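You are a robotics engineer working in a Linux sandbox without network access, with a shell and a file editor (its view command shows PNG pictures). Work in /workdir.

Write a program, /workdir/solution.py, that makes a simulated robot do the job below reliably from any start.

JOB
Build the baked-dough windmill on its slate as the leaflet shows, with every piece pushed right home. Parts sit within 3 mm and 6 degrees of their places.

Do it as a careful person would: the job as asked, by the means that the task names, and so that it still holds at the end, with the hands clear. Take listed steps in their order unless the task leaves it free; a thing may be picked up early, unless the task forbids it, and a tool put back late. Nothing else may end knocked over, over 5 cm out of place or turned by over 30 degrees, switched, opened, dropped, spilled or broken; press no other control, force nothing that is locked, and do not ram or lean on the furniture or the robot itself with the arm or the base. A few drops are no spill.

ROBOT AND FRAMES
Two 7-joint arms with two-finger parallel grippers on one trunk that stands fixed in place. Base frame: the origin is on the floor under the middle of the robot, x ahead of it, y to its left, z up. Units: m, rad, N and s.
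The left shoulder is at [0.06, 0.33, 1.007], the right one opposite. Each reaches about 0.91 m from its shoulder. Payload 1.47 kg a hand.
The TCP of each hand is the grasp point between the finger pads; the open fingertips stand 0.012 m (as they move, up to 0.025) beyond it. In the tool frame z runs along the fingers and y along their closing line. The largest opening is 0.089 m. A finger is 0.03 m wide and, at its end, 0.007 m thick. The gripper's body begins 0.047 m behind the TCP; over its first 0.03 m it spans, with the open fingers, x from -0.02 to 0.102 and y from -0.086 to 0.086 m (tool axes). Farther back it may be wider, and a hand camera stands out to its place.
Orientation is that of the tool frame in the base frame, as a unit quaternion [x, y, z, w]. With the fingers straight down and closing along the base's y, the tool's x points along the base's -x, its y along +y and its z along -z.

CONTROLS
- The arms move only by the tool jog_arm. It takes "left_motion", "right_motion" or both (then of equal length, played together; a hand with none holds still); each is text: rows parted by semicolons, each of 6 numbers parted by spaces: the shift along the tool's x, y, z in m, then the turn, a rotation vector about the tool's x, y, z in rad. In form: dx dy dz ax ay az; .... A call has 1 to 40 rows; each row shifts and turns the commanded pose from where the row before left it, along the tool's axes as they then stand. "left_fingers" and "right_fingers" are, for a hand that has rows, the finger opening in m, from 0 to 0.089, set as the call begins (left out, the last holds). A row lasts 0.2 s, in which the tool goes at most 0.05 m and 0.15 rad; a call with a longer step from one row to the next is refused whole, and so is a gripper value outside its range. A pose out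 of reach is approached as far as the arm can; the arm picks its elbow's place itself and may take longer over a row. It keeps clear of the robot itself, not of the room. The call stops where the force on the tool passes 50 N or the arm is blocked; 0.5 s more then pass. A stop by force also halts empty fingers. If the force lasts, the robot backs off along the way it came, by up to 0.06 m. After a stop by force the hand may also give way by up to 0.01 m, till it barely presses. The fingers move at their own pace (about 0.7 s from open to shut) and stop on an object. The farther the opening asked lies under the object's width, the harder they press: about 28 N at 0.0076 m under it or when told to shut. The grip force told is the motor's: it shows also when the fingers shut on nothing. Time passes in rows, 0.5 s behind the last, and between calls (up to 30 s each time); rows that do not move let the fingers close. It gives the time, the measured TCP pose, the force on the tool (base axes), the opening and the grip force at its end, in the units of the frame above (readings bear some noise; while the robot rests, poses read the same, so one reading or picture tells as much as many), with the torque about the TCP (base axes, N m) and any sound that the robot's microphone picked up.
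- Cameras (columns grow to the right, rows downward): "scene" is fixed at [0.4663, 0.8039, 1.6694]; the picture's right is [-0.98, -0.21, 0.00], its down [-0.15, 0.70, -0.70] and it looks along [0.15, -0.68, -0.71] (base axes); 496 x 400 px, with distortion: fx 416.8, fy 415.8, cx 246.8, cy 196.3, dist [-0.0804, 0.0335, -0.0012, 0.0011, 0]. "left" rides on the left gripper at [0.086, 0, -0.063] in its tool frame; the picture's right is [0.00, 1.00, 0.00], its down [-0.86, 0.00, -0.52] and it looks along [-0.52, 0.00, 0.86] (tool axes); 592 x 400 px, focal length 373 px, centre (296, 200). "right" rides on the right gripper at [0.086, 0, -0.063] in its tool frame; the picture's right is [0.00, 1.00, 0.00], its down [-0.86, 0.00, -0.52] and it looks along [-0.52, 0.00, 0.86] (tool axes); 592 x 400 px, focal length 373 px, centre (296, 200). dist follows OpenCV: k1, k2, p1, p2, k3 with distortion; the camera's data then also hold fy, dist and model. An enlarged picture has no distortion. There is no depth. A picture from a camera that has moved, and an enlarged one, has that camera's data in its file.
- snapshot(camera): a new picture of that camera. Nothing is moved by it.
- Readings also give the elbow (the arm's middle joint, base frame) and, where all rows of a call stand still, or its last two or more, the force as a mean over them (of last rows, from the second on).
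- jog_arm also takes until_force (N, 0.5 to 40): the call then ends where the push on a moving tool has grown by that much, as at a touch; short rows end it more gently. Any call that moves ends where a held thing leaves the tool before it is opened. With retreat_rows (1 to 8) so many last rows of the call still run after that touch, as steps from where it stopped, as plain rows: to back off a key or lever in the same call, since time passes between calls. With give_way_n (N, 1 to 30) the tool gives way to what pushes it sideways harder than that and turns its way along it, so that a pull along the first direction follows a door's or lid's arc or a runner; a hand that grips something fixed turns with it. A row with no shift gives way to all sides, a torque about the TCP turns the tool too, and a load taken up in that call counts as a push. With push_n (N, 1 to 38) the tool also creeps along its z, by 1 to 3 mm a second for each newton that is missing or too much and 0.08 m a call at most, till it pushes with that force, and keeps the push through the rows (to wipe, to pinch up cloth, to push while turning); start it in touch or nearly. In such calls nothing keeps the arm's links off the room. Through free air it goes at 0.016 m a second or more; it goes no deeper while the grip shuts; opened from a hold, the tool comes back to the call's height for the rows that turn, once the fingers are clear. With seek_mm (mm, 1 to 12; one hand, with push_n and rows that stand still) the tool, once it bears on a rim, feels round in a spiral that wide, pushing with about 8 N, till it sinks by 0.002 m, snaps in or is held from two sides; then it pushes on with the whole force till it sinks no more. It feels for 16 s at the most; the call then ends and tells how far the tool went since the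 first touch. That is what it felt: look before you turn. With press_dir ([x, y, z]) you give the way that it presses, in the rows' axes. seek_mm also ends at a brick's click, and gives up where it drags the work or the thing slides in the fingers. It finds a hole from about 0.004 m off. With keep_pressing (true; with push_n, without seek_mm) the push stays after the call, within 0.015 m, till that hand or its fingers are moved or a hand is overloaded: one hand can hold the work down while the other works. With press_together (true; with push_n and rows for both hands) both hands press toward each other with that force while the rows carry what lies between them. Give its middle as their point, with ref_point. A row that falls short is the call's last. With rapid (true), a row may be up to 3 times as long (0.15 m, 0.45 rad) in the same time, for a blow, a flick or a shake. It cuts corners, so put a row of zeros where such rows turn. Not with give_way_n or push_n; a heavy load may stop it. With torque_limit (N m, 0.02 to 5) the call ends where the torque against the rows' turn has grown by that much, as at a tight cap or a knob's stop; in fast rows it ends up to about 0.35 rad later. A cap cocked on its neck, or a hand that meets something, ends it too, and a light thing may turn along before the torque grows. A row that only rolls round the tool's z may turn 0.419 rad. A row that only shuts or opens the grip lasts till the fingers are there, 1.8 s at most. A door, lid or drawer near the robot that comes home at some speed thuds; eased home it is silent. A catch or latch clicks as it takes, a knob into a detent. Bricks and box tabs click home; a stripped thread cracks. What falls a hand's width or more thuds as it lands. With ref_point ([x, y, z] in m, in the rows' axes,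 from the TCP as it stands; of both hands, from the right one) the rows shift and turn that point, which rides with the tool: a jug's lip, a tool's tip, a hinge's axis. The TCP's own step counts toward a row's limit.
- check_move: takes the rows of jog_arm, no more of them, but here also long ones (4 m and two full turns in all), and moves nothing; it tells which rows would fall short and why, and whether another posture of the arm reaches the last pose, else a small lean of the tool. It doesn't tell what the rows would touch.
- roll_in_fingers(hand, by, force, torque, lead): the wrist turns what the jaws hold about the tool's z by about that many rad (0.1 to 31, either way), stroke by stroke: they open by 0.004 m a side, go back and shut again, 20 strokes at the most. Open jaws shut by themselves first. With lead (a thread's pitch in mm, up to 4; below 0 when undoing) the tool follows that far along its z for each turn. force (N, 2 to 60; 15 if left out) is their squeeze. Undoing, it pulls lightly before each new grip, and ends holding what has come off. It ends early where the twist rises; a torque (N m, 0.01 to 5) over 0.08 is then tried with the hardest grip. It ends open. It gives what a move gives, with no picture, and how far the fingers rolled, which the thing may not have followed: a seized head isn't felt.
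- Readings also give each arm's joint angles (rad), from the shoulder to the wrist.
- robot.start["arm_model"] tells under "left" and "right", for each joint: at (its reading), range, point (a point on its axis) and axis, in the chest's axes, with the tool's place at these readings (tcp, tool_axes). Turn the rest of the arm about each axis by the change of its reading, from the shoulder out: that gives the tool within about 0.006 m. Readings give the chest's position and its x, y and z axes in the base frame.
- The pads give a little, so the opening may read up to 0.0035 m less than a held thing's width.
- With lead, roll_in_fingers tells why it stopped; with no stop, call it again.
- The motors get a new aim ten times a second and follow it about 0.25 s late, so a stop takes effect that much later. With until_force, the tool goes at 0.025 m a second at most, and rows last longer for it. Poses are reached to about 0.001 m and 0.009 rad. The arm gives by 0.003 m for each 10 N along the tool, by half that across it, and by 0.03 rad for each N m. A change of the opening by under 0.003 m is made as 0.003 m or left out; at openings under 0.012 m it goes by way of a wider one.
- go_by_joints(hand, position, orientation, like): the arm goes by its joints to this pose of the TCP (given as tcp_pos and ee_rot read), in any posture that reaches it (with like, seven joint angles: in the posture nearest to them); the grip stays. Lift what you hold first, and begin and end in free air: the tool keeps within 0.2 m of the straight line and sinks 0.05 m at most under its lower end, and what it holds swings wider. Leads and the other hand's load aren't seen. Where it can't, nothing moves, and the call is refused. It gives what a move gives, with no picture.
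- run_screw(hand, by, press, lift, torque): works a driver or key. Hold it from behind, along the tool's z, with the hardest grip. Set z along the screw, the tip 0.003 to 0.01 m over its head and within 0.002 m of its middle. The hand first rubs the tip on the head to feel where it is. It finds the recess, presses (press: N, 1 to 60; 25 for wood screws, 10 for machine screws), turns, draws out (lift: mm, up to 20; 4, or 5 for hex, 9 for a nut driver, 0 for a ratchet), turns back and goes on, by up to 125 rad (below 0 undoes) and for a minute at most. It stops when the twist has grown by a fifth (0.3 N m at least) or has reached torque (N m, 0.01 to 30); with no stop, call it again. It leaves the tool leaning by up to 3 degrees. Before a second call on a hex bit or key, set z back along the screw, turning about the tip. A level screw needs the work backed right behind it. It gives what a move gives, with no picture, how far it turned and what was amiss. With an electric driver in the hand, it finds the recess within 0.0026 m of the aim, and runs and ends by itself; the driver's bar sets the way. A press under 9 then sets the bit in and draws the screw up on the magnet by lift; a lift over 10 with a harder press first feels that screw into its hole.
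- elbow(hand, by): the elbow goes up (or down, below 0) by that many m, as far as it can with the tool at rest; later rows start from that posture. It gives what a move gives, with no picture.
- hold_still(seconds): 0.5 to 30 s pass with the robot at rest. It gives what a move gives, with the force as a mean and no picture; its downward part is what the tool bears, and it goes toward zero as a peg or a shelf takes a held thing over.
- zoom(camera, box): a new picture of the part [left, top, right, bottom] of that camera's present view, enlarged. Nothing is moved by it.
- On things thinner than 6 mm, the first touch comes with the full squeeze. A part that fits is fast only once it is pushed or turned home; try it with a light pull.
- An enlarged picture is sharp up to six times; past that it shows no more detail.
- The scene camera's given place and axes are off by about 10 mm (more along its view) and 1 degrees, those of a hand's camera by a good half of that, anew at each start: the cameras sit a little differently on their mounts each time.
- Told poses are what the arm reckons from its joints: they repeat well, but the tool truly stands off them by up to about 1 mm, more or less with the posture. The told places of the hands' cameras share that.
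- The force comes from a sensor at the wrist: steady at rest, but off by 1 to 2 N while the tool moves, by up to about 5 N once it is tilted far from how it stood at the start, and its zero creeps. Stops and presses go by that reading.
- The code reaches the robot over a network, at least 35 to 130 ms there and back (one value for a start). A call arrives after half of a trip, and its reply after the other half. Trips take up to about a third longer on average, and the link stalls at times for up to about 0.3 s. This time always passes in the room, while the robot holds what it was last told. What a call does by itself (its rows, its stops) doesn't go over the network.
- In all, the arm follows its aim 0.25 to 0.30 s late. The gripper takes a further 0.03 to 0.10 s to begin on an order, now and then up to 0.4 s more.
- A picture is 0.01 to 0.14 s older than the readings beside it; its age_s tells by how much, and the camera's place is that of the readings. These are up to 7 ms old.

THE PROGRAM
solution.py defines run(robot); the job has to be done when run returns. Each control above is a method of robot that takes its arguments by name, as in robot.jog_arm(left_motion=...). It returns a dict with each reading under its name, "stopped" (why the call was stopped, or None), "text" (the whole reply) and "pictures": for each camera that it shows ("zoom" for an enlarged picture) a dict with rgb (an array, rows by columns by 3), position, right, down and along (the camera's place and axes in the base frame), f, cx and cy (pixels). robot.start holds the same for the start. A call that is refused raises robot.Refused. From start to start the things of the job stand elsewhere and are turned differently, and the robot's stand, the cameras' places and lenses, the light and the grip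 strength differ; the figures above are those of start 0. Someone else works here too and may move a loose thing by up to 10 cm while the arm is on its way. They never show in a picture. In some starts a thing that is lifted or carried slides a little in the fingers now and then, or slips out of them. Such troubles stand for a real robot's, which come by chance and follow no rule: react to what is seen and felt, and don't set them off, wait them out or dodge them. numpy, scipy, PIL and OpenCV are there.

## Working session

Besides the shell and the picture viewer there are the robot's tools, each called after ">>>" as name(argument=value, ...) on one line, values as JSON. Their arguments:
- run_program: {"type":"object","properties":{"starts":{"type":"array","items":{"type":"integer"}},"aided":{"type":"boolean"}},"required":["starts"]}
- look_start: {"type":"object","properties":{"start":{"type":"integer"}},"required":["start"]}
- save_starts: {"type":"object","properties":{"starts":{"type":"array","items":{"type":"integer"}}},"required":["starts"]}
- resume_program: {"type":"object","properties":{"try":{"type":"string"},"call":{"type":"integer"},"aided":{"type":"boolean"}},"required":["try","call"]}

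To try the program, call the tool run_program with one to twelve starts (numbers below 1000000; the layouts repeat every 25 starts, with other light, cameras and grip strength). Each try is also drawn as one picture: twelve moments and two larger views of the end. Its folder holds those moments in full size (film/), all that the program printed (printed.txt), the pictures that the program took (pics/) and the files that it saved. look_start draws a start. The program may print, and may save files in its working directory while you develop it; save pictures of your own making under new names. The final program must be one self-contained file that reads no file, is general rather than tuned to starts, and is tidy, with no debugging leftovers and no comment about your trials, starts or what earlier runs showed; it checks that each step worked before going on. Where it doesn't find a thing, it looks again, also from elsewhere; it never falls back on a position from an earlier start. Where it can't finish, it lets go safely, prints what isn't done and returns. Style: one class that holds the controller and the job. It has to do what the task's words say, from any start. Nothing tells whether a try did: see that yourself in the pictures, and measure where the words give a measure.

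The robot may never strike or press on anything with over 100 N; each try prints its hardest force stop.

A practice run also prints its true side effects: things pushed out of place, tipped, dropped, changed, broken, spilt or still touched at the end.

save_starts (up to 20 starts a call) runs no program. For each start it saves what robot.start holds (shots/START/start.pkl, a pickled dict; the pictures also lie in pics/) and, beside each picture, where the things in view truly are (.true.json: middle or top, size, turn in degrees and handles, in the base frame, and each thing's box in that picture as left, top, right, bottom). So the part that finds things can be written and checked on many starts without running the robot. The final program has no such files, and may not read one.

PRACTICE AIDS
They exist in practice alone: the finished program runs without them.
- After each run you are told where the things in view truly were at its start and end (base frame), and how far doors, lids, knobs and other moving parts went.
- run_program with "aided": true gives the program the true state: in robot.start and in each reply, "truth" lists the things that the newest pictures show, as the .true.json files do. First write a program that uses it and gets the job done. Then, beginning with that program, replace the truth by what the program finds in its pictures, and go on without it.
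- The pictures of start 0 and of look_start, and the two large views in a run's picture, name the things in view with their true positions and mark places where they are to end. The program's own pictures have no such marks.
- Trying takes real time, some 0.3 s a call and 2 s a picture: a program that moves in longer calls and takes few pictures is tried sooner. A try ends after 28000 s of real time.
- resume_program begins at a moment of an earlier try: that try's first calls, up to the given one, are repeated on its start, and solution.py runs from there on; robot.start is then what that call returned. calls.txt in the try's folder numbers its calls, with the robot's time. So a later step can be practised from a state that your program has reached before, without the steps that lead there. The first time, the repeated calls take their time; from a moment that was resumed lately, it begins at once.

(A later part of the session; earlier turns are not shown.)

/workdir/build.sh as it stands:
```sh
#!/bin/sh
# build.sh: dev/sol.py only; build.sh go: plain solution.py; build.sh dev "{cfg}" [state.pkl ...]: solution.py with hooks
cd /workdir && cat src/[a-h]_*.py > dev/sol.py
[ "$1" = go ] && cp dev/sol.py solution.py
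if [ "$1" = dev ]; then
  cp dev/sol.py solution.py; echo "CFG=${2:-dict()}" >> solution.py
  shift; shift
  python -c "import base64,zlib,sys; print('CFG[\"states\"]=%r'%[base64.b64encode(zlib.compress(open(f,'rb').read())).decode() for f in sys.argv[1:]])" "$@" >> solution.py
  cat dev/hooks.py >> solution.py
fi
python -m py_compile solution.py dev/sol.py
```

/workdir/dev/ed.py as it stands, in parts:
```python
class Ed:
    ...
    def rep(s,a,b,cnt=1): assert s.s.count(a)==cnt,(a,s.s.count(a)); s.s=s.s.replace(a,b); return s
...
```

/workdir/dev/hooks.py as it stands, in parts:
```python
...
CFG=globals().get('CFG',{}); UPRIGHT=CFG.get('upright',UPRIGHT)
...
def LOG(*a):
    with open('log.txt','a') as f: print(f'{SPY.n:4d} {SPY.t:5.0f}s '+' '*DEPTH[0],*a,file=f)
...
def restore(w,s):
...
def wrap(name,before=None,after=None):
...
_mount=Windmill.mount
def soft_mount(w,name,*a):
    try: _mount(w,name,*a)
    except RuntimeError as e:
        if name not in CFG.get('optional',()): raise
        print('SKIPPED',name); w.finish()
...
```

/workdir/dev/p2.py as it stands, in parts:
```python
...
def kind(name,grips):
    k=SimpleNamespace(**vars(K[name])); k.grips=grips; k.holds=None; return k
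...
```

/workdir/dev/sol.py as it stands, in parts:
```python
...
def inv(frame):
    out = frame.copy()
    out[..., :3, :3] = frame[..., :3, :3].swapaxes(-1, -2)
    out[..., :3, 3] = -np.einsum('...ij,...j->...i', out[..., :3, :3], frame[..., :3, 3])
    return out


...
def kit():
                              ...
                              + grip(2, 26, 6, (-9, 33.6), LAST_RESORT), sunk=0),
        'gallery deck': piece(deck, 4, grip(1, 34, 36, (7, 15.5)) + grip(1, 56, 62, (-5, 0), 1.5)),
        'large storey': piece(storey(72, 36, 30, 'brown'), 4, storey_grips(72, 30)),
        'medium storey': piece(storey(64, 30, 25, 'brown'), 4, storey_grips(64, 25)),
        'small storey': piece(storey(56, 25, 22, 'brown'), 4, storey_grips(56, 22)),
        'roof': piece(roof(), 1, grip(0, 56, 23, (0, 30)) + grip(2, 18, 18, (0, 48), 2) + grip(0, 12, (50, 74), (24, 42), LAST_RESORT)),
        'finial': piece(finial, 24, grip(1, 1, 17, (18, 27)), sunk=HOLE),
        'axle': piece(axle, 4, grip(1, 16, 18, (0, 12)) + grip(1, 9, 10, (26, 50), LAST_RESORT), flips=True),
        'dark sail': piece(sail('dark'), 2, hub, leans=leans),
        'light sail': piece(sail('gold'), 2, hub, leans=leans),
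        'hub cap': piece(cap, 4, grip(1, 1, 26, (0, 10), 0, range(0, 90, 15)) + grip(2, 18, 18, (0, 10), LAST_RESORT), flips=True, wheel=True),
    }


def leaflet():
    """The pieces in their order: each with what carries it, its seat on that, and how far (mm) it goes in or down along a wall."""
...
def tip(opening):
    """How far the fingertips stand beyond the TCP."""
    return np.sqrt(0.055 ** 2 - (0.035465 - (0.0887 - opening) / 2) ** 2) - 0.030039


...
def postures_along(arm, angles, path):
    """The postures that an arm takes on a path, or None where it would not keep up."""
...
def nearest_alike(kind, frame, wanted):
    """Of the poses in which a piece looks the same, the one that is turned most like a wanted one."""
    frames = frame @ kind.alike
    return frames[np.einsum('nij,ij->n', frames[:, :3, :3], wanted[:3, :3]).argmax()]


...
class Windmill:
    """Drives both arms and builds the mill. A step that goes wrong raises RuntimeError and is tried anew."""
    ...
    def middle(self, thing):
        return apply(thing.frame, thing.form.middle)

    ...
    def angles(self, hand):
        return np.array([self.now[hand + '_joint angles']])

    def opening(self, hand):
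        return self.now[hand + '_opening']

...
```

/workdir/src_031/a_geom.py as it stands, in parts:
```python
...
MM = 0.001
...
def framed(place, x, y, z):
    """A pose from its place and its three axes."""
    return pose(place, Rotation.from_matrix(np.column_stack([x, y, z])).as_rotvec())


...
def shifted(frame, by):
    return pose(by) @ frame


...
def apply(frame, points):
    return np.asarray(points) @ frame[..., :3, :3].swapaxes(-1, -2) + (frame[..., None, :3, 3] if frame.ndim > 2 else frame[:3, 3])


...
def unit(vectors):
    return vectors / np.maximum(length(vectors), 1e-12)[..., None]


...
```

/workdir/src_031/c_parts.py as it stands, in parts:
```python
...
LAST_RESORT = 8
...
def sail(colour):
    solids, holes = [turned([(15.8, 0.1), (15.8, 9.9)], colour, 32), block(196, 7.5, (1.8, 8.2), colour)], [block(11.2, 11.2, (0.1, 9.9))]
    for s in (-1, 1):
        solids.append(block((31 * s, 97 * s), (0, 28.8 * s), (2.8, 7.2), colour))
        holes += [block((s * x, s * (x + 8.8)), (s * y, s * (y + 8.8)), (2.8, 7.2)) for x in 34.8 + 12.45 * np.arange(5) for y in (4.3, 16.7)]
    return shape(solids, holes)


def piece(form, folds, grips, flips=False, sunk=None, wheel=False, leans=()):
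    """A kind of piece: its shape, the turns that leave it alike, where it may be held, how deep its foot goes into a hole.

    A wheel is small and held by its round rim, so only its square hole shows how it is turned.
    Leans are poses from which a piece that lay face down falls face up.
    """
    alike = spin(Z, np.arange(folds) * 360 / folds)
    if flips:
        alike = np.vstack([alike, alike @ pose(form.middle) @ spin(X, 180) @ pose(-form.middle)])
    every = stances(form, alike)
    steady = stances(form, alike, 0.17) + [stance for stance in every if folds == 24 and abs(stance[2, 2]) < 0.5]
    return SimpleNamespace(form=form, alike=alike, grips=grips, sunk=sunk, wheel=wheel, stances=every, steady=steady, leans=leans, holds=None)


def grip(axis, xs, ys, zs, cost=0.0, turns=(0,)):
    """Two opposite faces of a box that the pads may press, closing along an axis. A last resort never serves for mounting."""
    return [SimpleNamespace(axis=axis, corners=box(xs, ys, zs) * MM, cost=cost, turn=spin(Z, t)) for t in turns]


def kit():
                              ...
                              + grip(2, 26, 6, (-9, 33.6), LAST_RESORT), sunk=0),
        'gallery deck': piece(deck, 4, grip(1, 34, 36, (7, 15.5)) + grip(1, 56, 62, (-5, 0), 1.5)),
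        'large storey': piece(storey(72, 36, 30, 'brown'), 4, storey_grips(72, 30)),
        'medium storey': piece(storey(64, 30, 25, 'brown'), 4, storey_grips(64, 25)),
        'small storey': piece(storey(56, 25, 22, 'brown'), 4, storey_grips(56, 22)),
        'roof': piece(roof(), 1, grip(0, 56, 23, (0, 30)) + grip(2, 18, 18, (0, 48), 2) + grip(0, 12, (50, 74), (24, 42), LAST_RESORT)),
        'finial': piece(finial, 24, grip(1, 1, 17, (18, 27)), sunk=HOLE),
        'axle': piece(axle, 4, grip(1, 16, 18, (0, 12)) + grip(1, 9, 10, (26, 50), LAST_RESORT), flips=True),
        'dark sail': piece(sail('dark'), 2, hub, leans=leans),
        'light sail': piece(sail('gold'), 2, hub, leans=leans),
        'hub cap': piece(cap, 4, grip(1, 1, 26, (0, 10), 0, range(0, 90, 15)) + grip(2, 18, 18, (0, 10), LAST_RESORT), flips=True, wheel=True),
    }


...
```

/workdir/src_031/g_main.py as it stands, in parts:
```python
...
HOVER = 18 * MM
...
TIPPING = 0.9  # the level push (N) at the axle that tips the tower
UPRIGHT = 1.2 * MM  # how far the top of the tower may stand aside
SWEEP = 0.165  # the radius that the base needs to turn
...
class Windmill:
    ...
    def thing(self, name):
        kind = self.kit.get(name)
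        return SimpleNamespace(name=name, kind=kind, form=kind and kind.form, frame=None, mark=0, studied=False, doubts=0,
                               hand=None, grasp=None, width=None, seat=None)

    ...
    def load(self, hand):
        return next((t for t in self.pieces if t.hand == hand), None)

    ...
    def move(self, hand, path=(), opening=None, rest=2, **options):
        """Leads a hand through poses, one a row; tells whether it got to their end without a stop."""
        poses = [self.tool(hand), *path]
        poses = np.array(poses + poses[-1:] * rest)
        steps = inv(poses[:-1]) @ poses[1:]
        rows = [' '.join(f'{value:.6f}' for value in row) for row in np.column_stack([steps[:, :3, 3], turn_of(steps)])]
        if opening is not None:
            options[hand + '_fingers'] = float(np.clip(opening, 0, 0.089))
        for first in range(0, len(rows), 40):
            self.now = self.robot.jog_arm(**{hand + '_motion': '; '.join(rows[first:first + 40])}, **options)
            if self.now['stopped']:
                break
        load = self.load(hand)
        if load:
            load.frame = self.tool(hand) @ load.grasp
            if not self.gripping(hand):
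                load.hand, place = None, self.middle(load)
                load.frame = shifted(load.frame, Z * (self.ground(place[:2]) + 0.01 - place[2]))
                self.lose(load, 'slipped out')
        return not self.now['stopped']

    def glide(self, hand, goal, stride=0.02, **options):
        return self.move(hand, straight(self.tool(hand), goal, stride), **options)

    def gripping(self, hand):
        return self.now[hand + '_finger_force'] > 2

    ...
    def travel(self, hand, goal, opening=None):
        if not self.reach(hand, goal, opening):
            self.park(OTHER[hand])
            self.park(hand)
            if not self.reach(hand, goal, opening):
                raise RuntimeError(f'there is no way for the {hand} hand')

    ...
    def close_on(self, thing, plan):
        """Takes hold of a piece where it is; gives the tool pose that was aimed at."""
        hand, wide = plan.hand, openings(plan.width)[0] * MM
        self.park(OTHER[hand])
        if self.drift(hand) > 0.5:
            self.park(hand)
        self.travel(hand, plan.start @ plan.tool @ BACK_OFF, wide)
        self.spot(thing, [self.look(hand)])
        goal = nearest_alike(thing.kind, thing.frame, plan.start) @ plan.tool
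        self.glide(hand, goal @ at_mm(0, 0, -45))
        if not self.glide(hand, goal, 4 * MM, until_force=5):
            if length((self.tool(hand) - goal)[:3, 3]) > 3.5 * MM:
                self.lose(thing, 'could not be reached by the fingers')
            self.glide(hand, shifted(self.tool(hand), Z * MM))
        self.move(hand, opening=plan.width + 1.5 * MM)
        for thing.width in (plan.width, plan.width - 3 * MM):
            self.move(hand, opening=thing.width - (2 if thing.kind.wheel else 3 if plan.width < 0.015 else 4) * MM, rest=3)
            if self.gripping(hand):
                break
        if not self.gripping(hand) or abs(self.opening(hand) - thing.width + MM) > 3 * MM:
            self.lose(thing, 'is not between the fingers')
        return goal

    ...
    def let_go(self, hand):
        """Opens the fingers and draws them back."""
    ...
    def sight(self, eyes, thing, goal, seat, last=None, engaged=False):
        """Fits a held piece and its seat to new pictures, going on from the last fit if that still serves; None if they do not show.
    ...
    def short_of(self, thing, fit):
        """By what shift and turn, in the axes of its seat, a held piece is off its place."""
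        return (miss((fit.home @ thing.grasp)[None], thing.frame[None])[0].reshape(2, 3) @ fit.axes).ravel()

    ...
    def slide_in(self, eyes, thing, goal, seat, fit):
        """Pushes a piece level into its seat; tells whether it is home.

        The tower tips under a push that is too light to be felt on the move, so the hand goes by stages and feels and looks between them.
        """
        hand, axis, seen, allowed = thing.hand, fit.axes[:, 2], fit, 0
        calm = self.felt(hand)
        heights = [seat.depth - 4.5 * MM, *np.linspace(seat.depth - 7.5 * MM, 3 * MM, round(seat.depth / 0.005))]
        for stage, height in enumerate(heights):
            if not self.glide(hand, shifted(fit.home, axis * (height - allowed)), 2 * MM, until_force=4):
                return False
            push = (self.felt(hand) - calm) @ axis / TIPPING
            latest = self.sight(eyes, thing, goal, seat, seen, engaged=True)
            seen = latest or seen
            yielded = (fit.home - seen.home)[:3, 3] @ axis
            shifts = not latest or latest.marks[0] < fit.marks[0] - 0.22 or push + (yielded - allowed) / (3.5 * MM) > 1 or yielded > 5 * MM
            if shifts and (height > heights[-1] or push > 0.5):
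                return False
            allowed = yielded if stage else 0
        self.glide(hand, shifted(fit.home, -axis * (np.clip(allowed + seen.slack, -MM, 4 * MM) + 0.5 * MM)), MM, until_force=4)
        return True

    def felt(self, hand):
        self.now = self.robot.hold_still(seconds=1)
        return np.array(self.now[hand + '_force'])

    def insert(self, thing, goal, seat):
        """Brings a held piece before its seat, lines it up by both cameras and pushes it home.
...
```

```bash
cd /workdir && export OMP_NUM_THREADS=1 && cat > dev/z3.py <<'E'
import sys; sys.path.insert(0,'dev')
from ed import Ed
with Ed('src/c_parts.py') as e:
    e.rep("def piece(form, folds, grips, flips=False, sunk=None, wheel=False, leans=()):","def piece(form, folds, grips, flips=False, sunk=None, wheel=False, leans=(), squeeze=4):")
    e.rep("""    Leans are poses from which a piece that lay face down falls face up.
""","""    Leans are poses from which a piece that lay face down falls face up.
    The squeeze is how far (mm) under its width the fingers are sent; it narrows a hole too.
""")
    e.rep("""    return SimpleNamespace(form=form, alike=alike, grips=grips, sunk=sunk, wheel=wheel, stances=every, steady=steady, leans=leans, holds=None)""",
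"""    return SimpleNamespace(form=form, alike=alike, grips=grips, sunk=sunk, wheel=wheel, stances=every, steady=steady, leans=leans,
                           squeeze=squeeze, holds=None)""")
    e.rep("piece(sail('dark'), 2, hub, leans=leans)","piece(sail('dark'), 2, hub, leans=leans, squeeze=3)")
    e.rep("piece(sail('gold'), 2, hub, leans=leans)","piece(sail('gold'), 2, hub, leans=leans, squeeze=3)")
    e.rep("grip(2, 18, 18, (0, 10), LAST_RESORT), flips=True, wheel=True),","grip(2, 18, 18, (0, 10), LAST_RESORT),\n                         flips=True, wheel=True, squeeze=2),")
with Ed('src/g_main.py') as e:
    e.rep("thing.width - (2 if thing.kind.wheel else 3 if plan.width < 0.015 else 4) * MM","thing.width - min(thing.kind.squeeze, 3 if plan.width < 0.015 else 4) * MM")
    e.rep("""            if not self.gripping(hand):
                load.hand, place""","""            if not self.gripping(hand, 1.2):
                load.hand, place""")
    e.rep("""    def gripping(self, hand):
        return self.now[hand + '_finger_force'] > 2""","""    def gripping(self, hand, force=2):
        return self.now[hand + '_finger_force'] > force""")
    e.rep("""        hand, axis, seen, allowed = thing.hand, fit.axes[:, 2], fit, 0
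""","""        hand, axis, seen, allowed, threaded = thing.hand, fit.axes[:, 2], fit, 0, False
""")
    e.rep("""            if not self.glide(hand, shifted(fit.home, axis * (height - allowed)), 2 * MM, until_force=4):
                return False
            push""","""            free = self.glide(hand, shifted(fit.home, axis * (height - allowed)), 2 * MM, until_force=4)
            push""")
    e.rep("""            seen = latest or seen
""","""            if latest:
                seen, threaded = latest, bool(thing.form.holes) and self.short_of(thing, latest)[2] < seat.depth - THREADED
""")
    e.rep("""            if shifts and (height > heights[-1] or push > 0.5):
                return False
""","""            if not free or (shifts and (height > heights[-1] or push > 0.5)):
                if threaded:
                    self.glide(hand, shifted(self.tool(hand), axis * max(yielded, 0)), MM)
                    self.shove(thing, self.sight(eyes, thing, goal, seat, seen, engaged=True) or fit)
                return threaded
""")
    e.rep("""    def felt(self, hand):""",'''    def shove(self, thing, fit):
        """Lets go of a piece that binds on the axle and pushes it home with the fingertips, as drawing it back would pull the axle out."""
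        hand, axis, gap = thing.hand, fit.axes[:, 2], 18 * MM
        outer = apply(fit.home @ thing.grasp, thing.form.middle) + axis * (4 * MM - np.clip(fit.slack, 0, 4 * MM))
        across = unit(np.cross(axis, self.tool(hand)[:3, 1]))
        tool = framed(outer + axis * tip(gap), across, np.cross(across, axis), -axis)
        ready = shifted(tool, axis * (self.short_of(thing, fit)[2] + HOVER))
        self.let_go(hand)
        self.travel(hand, ready, gap)
        self.glide(hand, tool, 1.5 * MM, until_force=4)
        self.glide(hand, shifted(self.tool(hand), axis * 3 * MM))

    def felt(self, hand):''')
    e.rep("""UPRIGHT = 1.2 * MM""","""THREADED = 6.5 * MM  # how far a piece has to be on the axle to hang there
UPRIGHT = 1.2 * MM""")
E
python dev/z3.py && ./build.sh && grep -n "def slide_in" -A48 src/g_main.py; grep -n "def shape" -A22 src/a_geom.py; grep -n "def watch" -A22 src/g_main.py; cat dev/r.py
```

```text
816:    def slide_in(self, eyes, thing, goal, seat, fit):
817-        """Pushes a piece level into its seat; tells whether it is home.
818-
819-        The tower tips under a push that is too light to be felt on the move, so the hand goes by stages and feels and looks between them.
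820-        """
821-        hand, axis, seen, allowed, threaded = thing.hand, fit.axes[:, 2], fit, 0, False
822-        calm = self.felt(hand)
823-        heights = [seat.depth - 4.5 * MM, *np.linspace(seat.depth - 7.5 * MM, 3 * MM, round(seat.depth / 0.005))]
824-        for stage, height in enumerate(heights):
825-            free = self.glide(hand, shifted(fit.home, axis * (height - allowed)), 2 * MM, until_force=4)
826-            push = (self.felt(hand) - calm) @ axis / TIPPING
827-            latest = self.sight(eyes, thing, goal, seat, seen, engaged=True)
828-            if latest:
829-                seen, threaded = latest, bool(thing.form.holes) and self.short_of(thing, latest)[2] < seat.depth - THREADED
830-            yielded = (fit.home - seen.home)[:3, 3] @ axis
831-            shifts = not latest or latest.marks[0] < fit.marks[0] - 0.22 or push + (yielded - allowed) / (3.5 * MM) > 1 or yielded > 5 * MM
832-            if not free or (shifts and (height > heights[-1] or push > 0.5)):
833-                if threaded:
834-                    self.glide(hand, shifted(self.tool(hand), axis * max(yielded, 0)), MM)
835-                    self.shove(thing, self.sight(eyes, thing, goal, seat, seen, engaged=True) or fit)
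836-                return threaded
837-            allowed = yielded if stage else 0
838-        self.glide(hand, shifted(fit.home, -axis * (np.clip(allowed + seen.slack, -MM, 4 * MM) + 0.5 * MM)), MM, until_force=4)
839-        return True
840-
841-    def shove(self, thing, fit):
842-        """Lets go of a piece that binds on the axle and pushes it home with the fingertips, as drawing it back would pull the axle out."""
843-        hand, axis, gap = thing.hand, fit.axes[:, 2], 18 * MM
844-        outer = apply(fit.home @ thing.grasp, thing.form.middle) + axis * (4 * MM - np.clip(fit.slack, 0, 4 * MM))
845-        across = unit(np.cross(axis, self.tool(hand)[:3, 1]))
846-        tool = framed(outer + axis * tip(gap), across, np.cross(across, axis), -axis)
847-        ready = shifted(tool, axis * (self.short_of(thing, fit)[2] + HOVER))
848-        self.let_go(hand)
849-        self.travel(hand, ready, gap)
850-        self.glide(hand, tool, 1.5 * MM, until_force=4)
851-        self.glide(hand, shifted(self.tool(hand), axis * 3 * MM))
852-
853-    def felt(self, hand):
854-        self.now = self.robot.hold_still(seconds=1)
855-        return np.array(self.now[hand + '_force'])
856-
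857-    def insert(self, thing, goal, seat):
858-        """Brings a held piece before its seat, lines it up by both cameras and pushes it home.
859-
860-        A level one is aimed a little high, as an axle lifts easily; one on the tower toward a line just before its axis,
861-        so that the play does not add up when the sails are pushed on. The tries end early where they make the seat give way.
862-        """
863-        hand, ideal = thing.hand, seat.parent.frame @ seat.place
864-        level, lean = ideal[2, 2] < 0.5, (apply(self.base.frame, TOWER - 0.5 * MM * Y) - ideal[:3, 3]) * [1, 1, 0]
150:def shape(solids, holes=(), lines=(), spacing=2.0):
151-    """Solids less holes, with points along all edges and over the skin; lines are painted loops."""
152-    rows = np.array([(*sample, *one, *other, one @ other < 0.5) for body in (*solids, *holes)
153-                     for a, b, one, other in body.edges for sample in along_edge(a, b, spacing * MM)])
154-    angles = (np.arange(16) + 0.37) * np.pi / 8
155-    round_edge = np.cos(angles)[:, None] * rows[:, None, 6:9] + np.sin(angles)[:, None] * np.cross(rows[:, 3:6], rows[:, 6:9])[:, None]
156-    filled = inside(solids, holes, rows[:, None, :3] + 0.2 * MM * round_edge).sum(axis=1)
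157-    rows = rows[(filled > 0) & np.where(rows[:, 12] > 0, (filled < 16) & (filled != 8), filled <= 8)]
158-    painted = [(*sample, *np.zeros(6), 1) for loop in lines for a, b in zip(loop * MM, np.roll(loop, 1, axis=0) * MM)
159-               for sample in along_edge(a, b, spacing * MM)]
160-    rows = np.vstack([rows, *painted])
161-    skin, normals, colours = [], [], []
162-    for body in solids:
163-        areas = length(np.cross(*(body.faces[:, 1:] - body.faces[:, :1]).swapaxes(0, 1))) / 2
164-        picks = RANDOM.choice(len(areas), int(areas.sum() / (2 * spacing * MM) ** 2) + 4, p=areas / areas.sum())
165-        points = np.einsum('ni,nij->nj', RANDOM.dirichlet(np.ones(3), len(picks)), body.faces[picks])
166-        outward = body.normals[picks]
167-        bare = ~inside(solids, holes, points + 0.2 * MM * outward) & inside(solids, holes, points - 0.2 * MM * outward)
168-        skin.append(points[bare])
169-        normals.append(outward[bare])
170-        colours += [body.colour] * bare.sum()
171-    corners = np.vstack([s.corners for s in solids])
172-    middle = (corners.min(axis=0) + corners.max(axis=0)) / 2
515:    def watch(self, hand, thing, rim):
516-        """Sets the other hand to see a held piece and a place, along the closing line and across a sail; gives the hands that see."""
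517-        skin = apply(thing.frame, thing.form.skin)
518-        lead = skin[np.argsort(length(skin - rim))[:len(skin) // 3]].mean(axis=0)
519-        points = [*(rim + 0.008 * SPHERE[::50] * [1, 1, 0] + [0, 0, 2 * MM]), *(lead + 0.008 * SPHERE[::50])]
520-        own = unit(rim - (self.tool(hand) @ CAMERA)[:3, 3])
521-        costs = 4 * np.maximum(0.8 - np.abs(SPHERE @ self.tool(hand)[:3, 1]), 0) + 2 * (SPHERE @ own) ** 2 + 2 * (SPHERE[:, 2] + 0.5) ** 2
522-        choices = [0.6 * costs + 2.5 * (SPHERE @ thing.frame[:3, 0]) ** 2, costs] if thing.name.endswith('sail') else [costs]
523-        return [hand, OTHER[hand]] if any(self.aim(OTHER[hand], points, 0.33, choice, but=[thing]) for choice in choices) else [hand]
524-
525-    # ------------------------------------------------------------ choosing holds
526-
527-    def station(self, thing, frame, rise, cloud, cost=0):
528-        """What each hold costs each hand at a pose of a piece that is entered or left by a rise; at first only as bounds."""
529-        grips, frames, up = holds(thing.kind), frame @ thing.kind.alike, unit(rise)
530-        heads = frames[:, None] @ grips.heads
531-        floor = max((apply(frame, thing.form.corners) @ up).min(), self.ground(apply(frame, thing.form.middle)[:2]) if up[2] > 0.9 else -np.inf)
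532-        dips = np.full(heads.shape[:2], -floor)
533-        for width in set(grips.spans):
534-            dips[:, grips.spans == width] += (up @ heads[:, grips.spans == width, :3, :3] @ gripper(*openings(width)).corners.T).min(axis=-1)
535-        gaps = np.float32(2 * (up @ frames[:, :3] @ grips.tools[:, :, 3].T + dips[:, grips.group]))
536-        hopeful = heads[..., :3, 3] @ up + dips > -0.025
537-        efforts = np.full((2, *hopeful.shape), np.inf, np.float32)
# replay helpers
import sys,pickle,time,json,glob; sys.path.insert(0,'dev')
from sol import *
from PIL import Image
exec(open('dev/hooks.py').read().split("def dump(")[0])
class Dummy:
    class Refused(Exception): pass
    start=pickle.load(open('shots/1/start.pkl','rb'))
_K=kit()
import sol; sol.kit=lambda:_K
def world(path):
    s=pickle.load(open(path,'rb')); w=Windmill(Dummy); restore(w,s); w.now=s['now']; d=path.rsplit('/',1)[0]
    V=[]; calls=[int(l.split()[0]) for l in open(d+'/calls.txt') if l.split()[-1] in('snapshot','zoom')] if glob.glob(d+'/calls.txt') else [4,7,9,11,13,15,17,19,21,25,27,29,31,33,35,37,39]
    files=sorted((f for f in glob.glob(d+'/pics/*.png') if '/000_' not in f),key=lambda f:int(f.rsplit('/',1)[1].split('_')[0])); files=dict(zip(calls[::-1],files[::-1]))
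    for i in s.get('views',[]):
        f=files[i['n']]; p=json.load(open(f[:-3]+'json')); p['rgb']=np.array(Image.open(f).convert('RGB'))
        pl=i['place'] if 'place' in i else np.array(w.now[i['hand']+'_tcp_pos']) if path.endswith(('reg.pkl','spot.pkl')) and 0 else (framed(p['position'],p['right'],p['down'],p['along'])@inv(CAMERA))[:3,3]
        v=view_of(p,i['hand'],pl+w.lenses[i['hand']].shift,i['opening'],w.lenses); v.screens.append((gripper(*[round(i['oo']/MM)]*2),i['other'],2*MM)); v.rgb=p['rgb']; V.append(v)
    w.all=[w.base,w.rack,w.board]+w.pieces
    return w,V,s
def draw(v,items,scale=1.5,crop=None,gamma=0.75,colour=(0,255,255)):
    im=cv2.resize((255*(v.rgb/255.)**gamma).astype(np.uint8),None,fx=scale,fy=scale,interpolation=cv2.INTER_CUBIC); allp=[]
    for form,frame,others in items:
        s=sighting(v,form,frame,others)
        if not len(s.points): continue
        uv=pixels(v,apply(inv(camera(v))@frame,s.points)); allp.append(uv)
        for u in uv: cv2.circle(im,tuple(np.round(((u+.5)*scale-.5)*16).astype(int)),11,colour,-1,cv2.LINE_AA,4)
    if crop and allp:
        c=(np.vstack(allp).min(0)+np.vstack(allp).max(0))/2*scale; im=cv2.getRectSubPix(im,crop,tuple(map(float,c)))
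    elif crop: im=np.zeros((crop[1],crop[0],3),np.uint8)
    return im
def sheet(ims,cols,name='dev/v.png'):
    ims=[cv2.resize(i,ims[0].shape[1::-1]) for i in ims]; ims=list(ims)+[np.zeros_like(ims[0])]*(-len(ims)%cols)
    cv2.imwrite(name,np.vstack([np.hstack(ims[i:i+cols]) for i in range(0,len(ims),cols)])[...,::-1])
def terr(w,t,T):
    c=[(length(w.middle(t)-x['centre']),x) for x in T or [] if TN.get(x['name'],x['name'])==t.name]
    return min(c,key=lambda a:a[0]) if c else (None,None)
```

```bash
cd /workdir && export OMP_NUM_THREADS=1 && python - <<'E'
s=open('dev/hooks.py').read()
s=s.replace("""def soft_mount(w,name,*a):
""","""wrap('shove',lambda w,t,f:LOG('SHOVE',t.name,w.short_of(t,f)[:3]*1000,'slack',f.slack*1000),lambda w,r,b,t,*a:LOG('shoved',t))
FAKE=dict(stage=None,n=0)
_slide,_felt=Windmill.slide_in,Windmill.felt
def fake_slide(w,eyes,th,*a):
    ch=CFG.get('bind',{}).get(th.name); FAKE.update(n=-1,stage=ch and ch[int(w.robot.start['left_tcp_pos'][0]*1e4+len(th.name))%len(ch)]); LOG('FAKE',FAKE)
    return _slide(w,eyes,th,*a)
def fake_felt(w,h):
    r=_felt(w,h); FAKE['n']+=1
    return r-[2,0,0] if FAKE['stage'] and FAKE['n']==FAKE['stage']+1 else r
Windmill.slide_in,Windmill.felt=fake_slide,fake_felt
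def soft_mount(w,name,*a):
    if name in CFG.get('skip',()): return
""")
open('dev/hooks.py','w').write(s)
E
rm -rf src_032; cp -r src src_032
./build.sh dev "dict(cut=0,skip=('flour sack','doorstep','wheat sheaf','picket fence','finial'),bind={'dark sail':(1,2),'light sail':(1,3),'hub cap':(1,2)})"
cat > dev/z4.py <<'E'
import sys; sys.path.insert(0,'dev')
from r import *
import sol
class Fake:
    class Refused(Exception): pass
for run in ['031_start246','029_start203','031_start245','030_start238','031_start249','031_start226','031_start248','030_start240']:
  for name in('dark sail','light sail','hub cap'):
    fs=[]
    for f in sorted(glob.glob(f'runs/{run}/s*_reg.pkl')):
        s=pickle.load(open(f,'rb'))
        if any(t['name']==name and t['hand'] for t in s['things']): fs.append(f)
    if len(fs)<5: continue
    s=pickle.load(open(fs[4],'rb')); w=Windmill(Dummy); restore(w,s); w.now=dict(s['now'])
    th=next(t for t in w.pieces if t.name==name); hand=th.hand; ax=next(t for t in w.built if t.name=='axle'); place,depth=[(p,d) for n,c,p,d in leaflet() if n==name][0]
    ideal=ax.frame@place; goal=nearest_alike(th.kind,shifted(ideal,0*Z),th.frame) if name!='hub cap' else shifted(th.frame,apply(ideal,th.form.middle)-w.middle(th))
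    fit=SimpleNamespace(home=goal@inv(th.grasp),axes=ideal[:3,:3],slack=0)
    log=[]
    def move(h,path=(),opening=None,rest=2,**k):
        path=np.array(path)
        if len(path):
            P=postures_along(w.arms[h],w.angles(h),path); log.append((len(path),P is not None))
            if P is not None: w.now[h+'_joint angles']=P[-1].ravel()
            w.now[h+'_tcp_pos']=path[-1][:3,3]-w.lenses[h].shift; w.now[h+'_ee_rot']=Rotation.from_matrix(path[-1][:3,:3]).as_quat()
        if opening: w.now[h+'_opening']=opening
        return True
    w.move=move; z0=w.tool(hand)[:3,2].round(2); sh=w.short_of(th,fit)[2]
    try: w.shove(th,fit); r='ok'
    except Exception as e: r=repr(e)
    tipp=apply(w.tool(hand),Z*tip(0.018)); print(run,name,hand,z0.tolist(),round(sh*1000),r,log,(apply(inv(ideal),tipp)*1000).round(1))
E
python dev/z4.py
```

```text
031_start246 dark sail left [1.0, 0.0, 0.06] 30 ok [(6, True), (2, True), (32, True), (1, True)] [ 0.  0. 12.]
029_start203 dark sail left [0.87, 0.35, -0.35] 37 ok [(6, True), (15, True), (37, True), (1, True)] [ 0.  0. 12.]
029_start203 light sail right [0.87, -0.35, -0.36] 4 ok [(5, True), (15, True), (15, True), (1, True)] [ 0.  0. 12.]
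029_start203 hub cap right [0.97, -0.19, -0.17] 3 ok [(6, True), (3, True), (14, True), (1, True)] [-0.  0. 12.]
031_start245 dark sail left [1.0, 0.0, 0.04] 31 ok [(5, False), (2, True), (33, True), (1, True)] [ 0.  0. 12.]
031_start245 light sail right [1.0, 0.01, 0.0] 20 ok [(6, True), (2, True), (26, True), (1, True)] [ 0.  0. 12.]
031_start245 hub cap right [0.97, 0.0, -0.25] 11 ok [(5, True), (3, True), (20, True), (1, True)] [-0.  0. 12.]
030_start238 dark sail left [1.0, -0.0, 0.03] 34 ok [(6, True), (2, True), (35, True), (1, True)] [ 0.  0. 12.]
030_start238 light sail right [1.0, 0.02, 0.0] 21 ok [(6, True), (2, True), (26, True), (1, True)] [ 0. -0. 12.]
030_start238 hub cap right [1.0, 0.01, 0.02] 29 ok [(5, True), (2, True), (32, True), (1, True)] [ 0.  0. 12.]
031_start249 dark sail left [0.97, 0.25, -0.06] 29 ok [(5, True), (3, True), (32, True), (1, True)] [-0.  0. 12.]
031_start249 light sail right [1.0, 0.01, 0.01] 21 ok [(6, True), (2, True), (26, True), (1, True)] [ 0.  0. 12.]
031_start249 hub cap right [1.0, 0.01, 0.01] 10 ok [(5, True), (2, True), (19, True), (1, True)] [-0.  0. 12.]
031_start226 dark sail left [1.0, -0.01, 0.03] 29 ok [(6, True), (2, True), (32, True), (1, True)] [ 0.  0. 12.]
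031_start226 light sail right [1.0, 0.03, -0.01] 18 ok [(5, True), (2, True), (25, True), (1, True)] [ 0. -0. 12.]
031_start226 hub cap left [1.0, 0.01, 0.01] 9 ok [(5, True), (2, True), (19, True), (1, True)] [ 0.  0. 12.]
031_start248 dark sail left [1.0, -0.01, 0.02] 29 ok [(5, True), (2, True), (32, True), (1, True)] [-0.  0. 12.]
031_start248 light sail right [1.0, 0.0, 0.0] 24 ok [(5, True), (2, True), (29, True), (1, True)] [ 0.  0. 12.]
031_start248 hub cap left [1.0, -0.01, 0.0] 9 ok [(6, True), (2, True), (18, True), (1, True)] [-0.  0. 12.]
030_start240 dark sail left [1.0, -0.0, 0.02] 35 ok [(6, True), (2, True), (36, True), (1, True)] [-0.  0. 12.]
030_start240 light sail right [1.0, 0.01, 0.0] 17 ok [(5, True), (2, True), (24, True), (1, True)] [ 0.  0. 12.]
030_start240 hub cap left [0.97, 0.18, -0.17] 11 ok [(5, True), (3, True), (20, True), (1, True)] [ 0.  0. 12.]
```

>>> run_program(starts=[246,203,245,238])

```text
start 246: the program ran to its end; ended at 900 s after 339 calls; force stops 0; side effects: none; picture: runs/032_start246/film.png
truly, at the start (base frame, m): windmill base middle [0.56, -0.08, 0.763], turned -90.0 degrees; door wall middle [0.372, 0.265, 0.787], turned -90.0 degrees; two-window wall middle [0.424, 0.265, 0.787], turned -90.0 degrees; one-window wall middle [0.476, 0.265, 0.787], turned -90.0 degrees; picket fence middle [0.424, 0.155, 0.778], turned -90.0 degrees; little flour sack middle [0.363, 0.009, 0.773], turned -139.0 degrees; one-window wall middle [0.528, 0.265, 0.787], turned -90.0 degrees; picket fence middle [0.476, 0.155, 0.778], turned -90.0 degrees; little flour sack middle [0.347, -0.105, 0.773], turned -97.0 degrees; doorstep middle [0.32, 0.222, 0.758], turned 154.0 degrees; wheat sheaf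 middle [0.338, 0.106, 0.788], turned 120.0 degrees; gallery deck middle [0.5, -0.3, 0.765], turned -90.0 degrees; large tower storey middle [0.496, -0.462, 0.772], turned -112.0 degrees; medium tower storey middle [0.405, -0.445, 0.772], turned -90.0 degrees; small tower storey middle [0.375, -0.352, 0.772], turned -90.0 degrees; finial middle [0.528, 0.184, 0.774], turned -90.0 degrees
truly, at the end (base frame, m): windmill base middle [0.56, -0.08, 0.763], turned -90.0 degrees; door wall middle [0.549, -0.08, 0.795], turned 90.0 degrees; one-window wall middle [0.586, -0.116, 0.795], turned 0.0 degrees; picket fence middle [0.424, 0.155, 0.778], turned -90.0 degrees; little flour sack middle [0.363, 0.009, 0.773], turned -139.0 degrees; one-window wall middle [0.585, -0.044, 0.795], turned 0.0 degrees; picket fence middle [0.476, 0.155, 0.778], turned -90.0 degrees; little flour sack middle [0.347, -0.105, 0.773], turned -97.0 degrees; doorstep middle [0.32, 0.222, 0.758], turned 154.0 degrees; wheat sheaf middle [0.338, 0.106, 0.788], turned 120.0 degrees; gallery deck middle [0.586, -0.08, 0.831], turned -90.0 degrees; large tower storey middle [0.587, -0.08, 0.854], turned -90.0 degrees; medium tower storey middle [0.587, -0.08, 0.884], turned -90.0 degrees; small tower storey middle [0.587, -0.061, 0.919], turned 0.0 degrees; dark windmill roof middle [0.375, -0.239, 0.776], turned 0.0 degrees; finial middle [0.528, 0.184, 0.774], turned -90.0 degrees
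Trying again: the small storey does not sit right.
Trying again: the small storey could not be reached by the fingers.
Trying again: the small storey offered no hold where it lay.
Trying again: the small storey does not show where it was.
Trying again: the small storey is not between the fingers.
Trying again: the small storey is not between the fingers.
Trying again: the small storey does not show where it was.
Trying again: the small storey does not show where it was.
Trying again: the small storey does not show where it was.
Trying again: the small storey does not show where it was.
Stopped: mounting the small storey did not work. Not mounted: wheat sheaf, picket fence, picket fence, gallery deck, large storey, medium storey, small storey, roof, finial, axle, dark sail, light sail, hub cap.

start 203: the program ran to its end; ended at 1440 s after 626 calls; force stops 0; side effects: none; picture: runs/032_start203/film.png
truly, at the start (base frame, m): windmill base middle [0.76, 0.02, 0.763], turned -90.0 degrees; door wall middle [0.572, 0.365, 0.787], turned -90.0 degrees; two-window wall middle [0.624, 0.365, 0.787], turned -90.0 degrees; one-window wall middle [0.676, 0.365, 0.787], turned -90.0 degrees; picket fence middle [0.624, 0.255, 0.778], turned -90.0 degrees; little flour sack middle [0.555, 0.172, 0.773], turned -116.0 degrees; one-window wall middle [0.728, 0.365, 0.787], turned -90.0 degrees; picket fence middle [0.676, 0.255, 0.778], turned -90.0 degrees; little flour sack middle [0.631, 0.069, 0.773], turned -18.0 degrees; doorstep middle [0.57, 0.255, 0.768], turned -90.0 degrees; wheat sheaf middle [0.728, 0.228, 0.792], turned -90.0 degrees; gallery deck middle [0.7, -0.2, 0.765], turned -90.0 degrees; large tower storey middle [0.72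, -0.335, 0.772], turned -90.0 degrees; medium tower storey middle [0.59, -0.338, 0.772], turned -16.0 degrees; small tower storey middle [0.575, -0.252, 0.772], turned -90.0 degrees; dark windmill roof middle [0.575, -0.139, 0.776], turned 0.0 degrees
truly, at the end (base frame, m): windmill base middle [0.76, 0.02, 0.763], turned -90.0 degrees; door wall middle [0.749, 0.02, 0.795], turned -89.0 degrees; two-window wall middle [0.821, 0.02, 0.795], turned 90.0 degrees; one-window wall middle [0.785, -0.016, 0.795], turned 0.0 degrees; picket fence middle [0.624, 0.255, 0.778], turned -90.0 degrees; little flour sack middle [0.555, 0.172, 0.773], turned -116.0 degrees; picket fence middle [0.676, 0.255, 0.778], turned -90.0 degrees; little flour sack middle [0.631, 0.069, 0.773], turned -18.0 degrees; doorstep middle [0.57, 0.255, 0.768], turned -90.0 degrees; wheat sheaf middle [0.728, 0.228, 0.792], turned -90.0 degrees; gallery deck middle [0.786, 0.02, 0.831], turned 180.0 degrees; large tower storey middle [0.786, 0.02, 0.854], turned -180.0 degrees; medium tower storey middle [0.786, 0.02, 0.884], turned -90.0 degrees; small tower storey middle [0.786, 0.021, 0.914], turned -180.0 degrees; dark windmill roof middle [0.812, 0.021, 0.948], turned -90.0 degrees; finial middle [0.728, 0.284, 0.774], turned -90.0 degrees
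Trying again: the large storey is not between the fingers.
Trying again: the roof slipped out.

start 245: the program ran to its end; ended at 1278 s after 556 calls; force stops 0; side effects: none; picture: runs/032_start245/film.png
truly, at the start (base frame, m): windmill base middle [0.61, 0.12, 0.763], turned -90.0 degrees; door wall middle [0.422, 0.465, 0.787], turned -90.0 degrees; two-window wall middle [0.474, 0.465, 0.787], turned -90.0 degrees; one-window wall middle [0.526, 0.465, 0.787], turned -90.0 degrees; picket fence middle [0.474, 0.355, 0.778], turned -90.0 degrees; little flour sack middle [0.458, 0.098, 0.773], turned -79.0 degrees; one-window wall middle [0.578, 0.465, 0.787], turned -90.0 degrees; picket fence middle [0.526, 0.355, 0.778], turned -90.0 degrees; little flour sack middle [0.45, 0.259, 0.773], turned -112.0 degrees; doorstep middle [0.359, 0.228, 0.757], turned 161.0 degrees; wheat sheaf middle [0.578, 0.328, 0.792], turned -90.0 degrees; gallery deck middle [0.567, -0.118, 0.765], turned 87.0 degrees; large tower storey middle [0.57, -0.235, 0.772], turned -90.0 degrees; medium tower storey middle [0.455, -0.245, 0.772], turned -90.0 degrees; small tower storey middle [0.413, -0.164, 0.772], turned -72.0 degrees; dark windmill roof middle [0.425, -0.039, 0.776], turned 0.0 degrees
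truly, at the end (base frame, m): windmill base middle [0.61, 0.12, 0.763], turned -90.0 degrees; door wall middle [0.599, 0.12, 0.795], turned 90.0 degrees; two-window wall middle [0.671, 0.12, 0.795], turned 90.0 degrees; one-window wall middle [0.635, 0.084, 0.795], turned -180.0 degrees; picket fence middle [0.474, 0.355, 0.778], turned -90.0 degrees; little flour sack middle [0.458, 0.098, 0.773], turned -79.0 degrees; picket fence middle [0.526, 0.355, 0.778], turned -90.0 degrees; little flour sack middle [0.45, 0.259, 0.773], turned -112.0 degrees; doorstep middle [0.359, 0.228, 0.757], turned 161.0 degrees; wheat sheaf middle [0.578, 0.328, 0.792], turned -90.0 degrees; gallery deck middle [0.636, 0.121, 0.831], turned 90.0 degrees; large tower storey middle [0.635, 0.12, 0.854], turned -180.0 degrees; medium tower storey middle [0.635, 0.12, 0.884], turned 0.0 degrees; small tower storey middle [0.635, 0.119, 0.914], turned 0.0 degrees; dark windmill roof middle [0.66, 0.119, 0.948], turned -90.0 degrees; finial middle [0.456, 0.557, 0.758], turned 166.0 degrees

start 238: the program ran to its end; ended at 1767 s after 767 calls; force stops 0; side effects: none; picture: runs/032_start238/film.png
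truly, at the start (base frame, m): windmill base middle [0.66, -0.03, 0.763], turned -90.0 degrees; door wall middle [0.472, 0.315, 0.787], turned -90.0 degrees; two-window wall middle [0.524, 0.315, 0.787], turned -90.0 degrees; one-window wall middle [0.576, 0.315, 0.787], turned -90.0 degrees; picket fence middle [0.524, 0.205, 0.778], turned -90.0 degrees; little flour sack middle [0.442, 0.103, 0.773], turned -149.0 degrees; one-window wall middle [0.628, 0.315, 0.787], turned -90.0 degrees; picket fence middle [0.576, 0.205, 0.778], turned -90.0 degrees; little flour sack middle [0.534, 0.008, 0.773], turned -162.0 degrees; doorstep middle [0.467, 0.389, 0.763], turned 126.0 degrees; wheat sheaf middle [0.63, 0.139, 0.788], turned 92.0 degrees; gallery deck middle [0.6, -0.25, 0.765], turned -90.0 degrees; large tower storey middle [0.636, -0.39, 0.772], turned 168.0 degrees; medium tower storey middle [0.538, -0.402, 0.772], turned -96.0 degrees; small tower storey middle [0.475, -0.302, 0.772], turned -90.0 degrees; dark windmill roof middle [0.475, -0.189, 0.776], turned 0.0 degrees
truly, at the end (base frame, m): windmill base middle [0.66, -0.03, 0.763], turned -90.0 degrees; door wall middle [0.649, -0.029, 0.795], turned 89.0 degrees; two-window wall middle [0.721, -0.03, 0.795], turned 91.0 degrees; one-window wall middle [0.685, -0.066, 0.795], turned 0.0 degrees; picket fence middle [0.524, 0.205, 0.778], turned -90.0 degrees; little flour sack middle [0.442, 0.103, 0.773], turned -149.0 degrees; picket fence middle [0.576, 0.205, 0.778], turned -90.0 degrees; little flour sack middle [0.534, 0.008, 0.773], turned -162.0 degrees; doorstep middle [0.467, 0.389, 0.763], turned 126.0 degrees; wheat sheaf middle [0.63, 0.139, 0.788], turned 92.0 degrees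; gallery deck middle [0.686, -0.029, 0.831], turned 180.0 degrees; large tower storey middle [0.686, -0.03, 0.854], turned 90.0 degrees; medium tower storey middle [0.686, -0.03, 0.884], turned -180.0 degrees; small tower storey middle [0.685, -0.03, 0.914], turned 1.0 degrees; dark windmill roof middle [0.711, -0.03, 0.948], turned -89.0 degrees; finial middle [0.628, 0.234, 0.774], turned -90.0 degrees
Trying again: the hub cap does not sit right.
Trying again: the hub cap does not go in.
```

```bash
cd /workdir; awk '/==== MOUNT small storey/{f=1} f' runs/032_start246/log.txt | cut -c1-250 | head -120
```

```text
 197   450s  ==== MOUNT small storey real 716
 197   450s   route small storey right final 1.25 w 22 z src [-0.27, 0.0, -0.96] dst [-0.0, -0.26, -0.97] [0.2s]
 200   461s     spot small storey 0.57 moved [0.9 0.9]  [0.0s]
 202   466s     free  [ 377.5 -352.6  810. ] F [0.2, -0.1, 0.0] M [0.02, 0.04, -0.01]
 205   471s   picked None o 0.0209 F 7.7 [0.2s]
 206   477s    watch ['right'] [-0.2 -0.1 -1. ] [4.0s]
 207   477s     reg1/8 mill 0.83 [-0.5 -0.9  0.6][ 0.3 -0.  -0. ] | small storey 0.57 [-0.8 -0.1  0.6][0.1 0.7 0.3]  | medium storey 0.45 [0.  0.8 0.1][ 0.2  0.  -0. ] 
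 207   477s     reg1/28 mill 0.81 [-0.6 -0.2  0.5][-0.  -0.1 -0. ] | small storey 0.58 [-0.8 -0.1  0.6][0.1 0.7 0.4]  | medium storey 0.56 [ 0.1  5.1 -0.2][-0.2  0.1 -0. ] 
 207   477s    short [ 5.7 -1.1 28.4] [0.1 0.5 0. ] [8.1 5.8 5.6] home [585.1 -75.8 893.6] [0.3s]
 209   483s     reg1/t mill 0.79 [-0.2  0.1  0.3][-0.1 -0.1 -0. ] | small storey 0.56 [-0.7 -0.1  0.6][0.1 0.7 0.3]  | medium storey 0.65 [ 0.1  5.6 -0.3][-0.2  0.1 -0.1] 
 209   483s    short [ 0.3  0.  17.1] [ 0.1  0.1 -0. ] [7.9 5.6 6.5] home [585.5 -75.1 893.4] [0.1s]
 211   486s    STOP  [586.5 -69.3 962.4] F [-0.1, 0.1, -0.8] M [0.0, 0.0, -0.01]
 211   486s    let go small storey [-0.1, 0.1, -0.8] by force [584.9 -74.2 924.5]
 215   490s     reg2/8 mill 0.69 [-0.6  0.3  0.6][ 0.  -0.1 -0. ] | small storey 0.31 [1.5 0.9 3.5][-1.7  0.   2.1] 
 215   490s     reg2/28 mill 0.73 [-0.5 -0.1  0.6][ 0.2 -0.1 -0. ] | small storey 0.37 [ 0.5  7.2 -0.2][ 3.6  0.5 -0.8] 
 221   510s     reg3/8 mill 0.72 [0.3 0.1 0.3][0.1 0.  0.1] | small storey 0.24 [ 0.3 -1.  -0.3][ 0.5 -0.1  1.5] 
 221   510s     reg3/28 mill 0.73 [0.3 0.1 0.3][0.1 0.  0.1] | small storey 0.18 [ 1.9  1.1 -2.8][-1.3  1.3 -1.3] 
 221   510s    !! verify the small storey does not sit right
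 221   510s   !! insert the small storey does not sit right
 221   510s   seek small storey
 228   533s    hunt small storey 0.19 [557.3 -91.5 793.9]  [0.3s]
 228   533s    hunt small storey 0.1 [558.4 -91.5 796. ]  [0.1s]
 228   533s    hunt small storey 0.18 [559.1 -90.9 800.1]  [0.2s]
 228   533s   route small storey right final 0.55 w 22 z src [0.0, 0.01, -1.0] dst [-0.0, 0.0, -1.0] [0.0s]
 230   539s     spot small storey 0.24 moved [0. 0.]  [0.0s]
 232   543s     STOP  [587.2 -81.8 965.6] F [0.1, -0.1, 0.3] M [0.04, 0.01, -0.01]
 232   543s    !! close_on the small storey could not be reached by the fingers
 232   543s   !! pick the small storey could not be reached by the fingers
 232   543s   let go None [0.1, -0.1, 0.3] by force None
 234   547s   seek small storey
 240   563s    hunt small storey 0.11 [558.3 -91.  794.5]  [0.2s]
 240   563s    hunt small storey 0.27 [557.5 -92.6 797.1]  [0.1s]
 240   563s    hunt small storey 0.1 [561.  -90.4 799.3]  [0.2s]
 240   563s   route NONE [1.4s]
 240   563s   draw_out small storey
 240   563s   !! draw_out the small storey offered no hold where it lay
 240   563s   seek small storey
 247   590s    hunt small storey 0.08 [541.7 -83.2 794.4]  [0.3s]
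 247   590s    hunt small storey 0.08 [543.2 -82.6 794.6]  [0.1s]
 247   590s    hunt small storey 0.1 [544.2 -85.  800.2]  [0.2s]
 254   614s    hunt small storey 0.47 [ 492.  -100.6  796.6]  [0.5s]
 261   636s    hunt small storey 0.14 [ 498.6 -109.7  793.6]  [0.4s]
 261   636s    hunt small storey 0.3 [ 493.8 -122.4  798.8]  [0.2s]
 261   636s    hunt small storey 0.29 [ 483.1 -100.7  808.7]  [0.3s]
 261   636s   route small storey right REST 2.33 w 55 z src [0.16, -0.08, -0.98] dst [0.07, 0.11, -0.99] [1.6s]
 263   647s     !! spot the small storey does not show where it was
 263   647s    !! close_on the small storey does not show where it was
 263   647s   !! pick the small storey does not show where it was
 263   647s   seek small storey
 270   670s    hunt small storey 0.16 [ 487.9 -140.5  794.1]  [0.3s]
 270   670s    hunt small storey 0.29 [ 493.9 -124.4  799.5]  [0.1s]
 270   670s    hunt small storey 0.21 [ 483.8 -113.8  807.6]  [0.3s]
 270   670s   route small storey right REST 2.3 w 55 z src [0.23, -0.06, -0.97] dst [-0.07, 0.11, -0.99] [1.3s]
 272   679s     spot small storey 0.1 moved [0. 0.]  [0.0s]
 274   684s     free  [ 472.2 -109.   805.3] F [-0.2, -0.2, 0.3] M [0.06, -0.03, 0.01]
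 277   688s    !! close_on the small storey is not between the fingers
 277   688s   !! pick the small storey is not between the fingers
 277   688s   let go None [-0.2, -0.2, 0.3] None None
 279   691s   seek small storey
 286   719s    hunt small storey 0.15 [ 486.9 -137.9  794.4]  [0.3s]
 286   719s    hunt small storey 0.3 [ 493.5 -122.4  798.2]  [0.2s]
 286   719s    hunt small storey 0.37 [ 482.9 -109.3  807.3]  [0.3s]
 286   719s   route small storey right REST 2.69 w 55 z src [-0.01, -0.06, -1.0] dst [0.0, 0.38, -0.92] [1.4s]
 291   742s     spot small storey 0.14 moved [0. 0.]  [0.0s]
 293   747s     free  [ 475.1 -107.9  806.1] F [0.2, -0.1, 0.2] M [0.03, 0.02, -0.01]
 296   750s    !! close_on the small storey is not between the fingers
 296   750s   !! pick the small storey is not between the fingers
 296   750s   let go None [0.2, -0.1, 0.3] None None
 298   754s   seek small storey
 305   777s    hunt small storey 0.15 [ 486.6 -137.8  794.4]  [0.3s]
 305   777s    hunt small storey 0.3 [ 493.2 -123.6  798. ]  [0.2s]
 305   777s    hunt small storey 0.34 [ 482.3 -106.1  809. ]  [0.3s]
 305   777s   route small storey right REST 2.94 w 55 z src [0.5, -0.06, -0.86] dst [0.07, 0.11, -0.99] [1.2s]
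 309   792s     !! spot the small storey does not show where it was
 309   792s    !! close_on the small storey does not show where it was
 309   792s   !! pick the small storey does not show where it was
 309   792s   seek small storey
 315   812s    hunt small storey 0.16 [ 498.5 -138.6  793.8]  [0.3s]
 315   812s    hunt small storey 0.3 [ 493.  -105.1  791.3]  [0.2s]
 315   812s    hunt small storey 0.36 [ 483.  -109.8  806.2]  [0.3s]
 315   812s   route small storey right REST 3.1 w 55 z src [0.26, -0.06, -0.96] dst [-0.13, 0.0, -0.99] [1.3s]
 319   831s     !! spot the small storey does not show where it was
 319   831s    !! close_on the small storey does not show where it was
 319   831s   !! pick the small storey does not show where it was
 319   831s   seek small storey
 325   849s    hunt small storey 0.15 [ 487.  -137.9  793.9]  [0.3s]
 325   849s    hunt small storey 0.28 [ 492.9 -109.7  795. ]  [0.2s]
 325   849s    hunt small storey 0.45 [ 484.2 -110.   802.3]  [0.3s]
 325   849s   route small storey right final 3.87 w 22 z src [-0.05, 0.62, -0.78] dst [0.0, 0.97, -0.26] [0.1s]
 328   862s     !! spot the small storey does not show where it was
 328   862s    !! close_on the small storey does not show where it was
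 328   862s   !! pick the small storey does not show where it was
 328   862s   seek small storey
 334   881s    hunt small storey 0.12 [ 483.9 -138.8  794.2]  [0.3s]
 334   881s    hunt small storey 0.29 [ 493.1 -107.9  798.6]  [0.2s]
 334   881s    hunt small storey 0.25 [ 482.6 -109.4  808.1]  [0.3s]
 334   881s   route small storey right final 4.87 w 22 z src [-0.05, 0.62, -0.78] dst [0.0, 0.97, -0.26] [0.2s]
 338   895s     !! spot the small storey does not show where it was
 338   895s    !! close_on the small storey does not show where it was
 338   895s   !! pick the small storey does not show where it was
 338   895s  !! mount mounting the small storey did not work
 339   900s  END 7 real 1299
```

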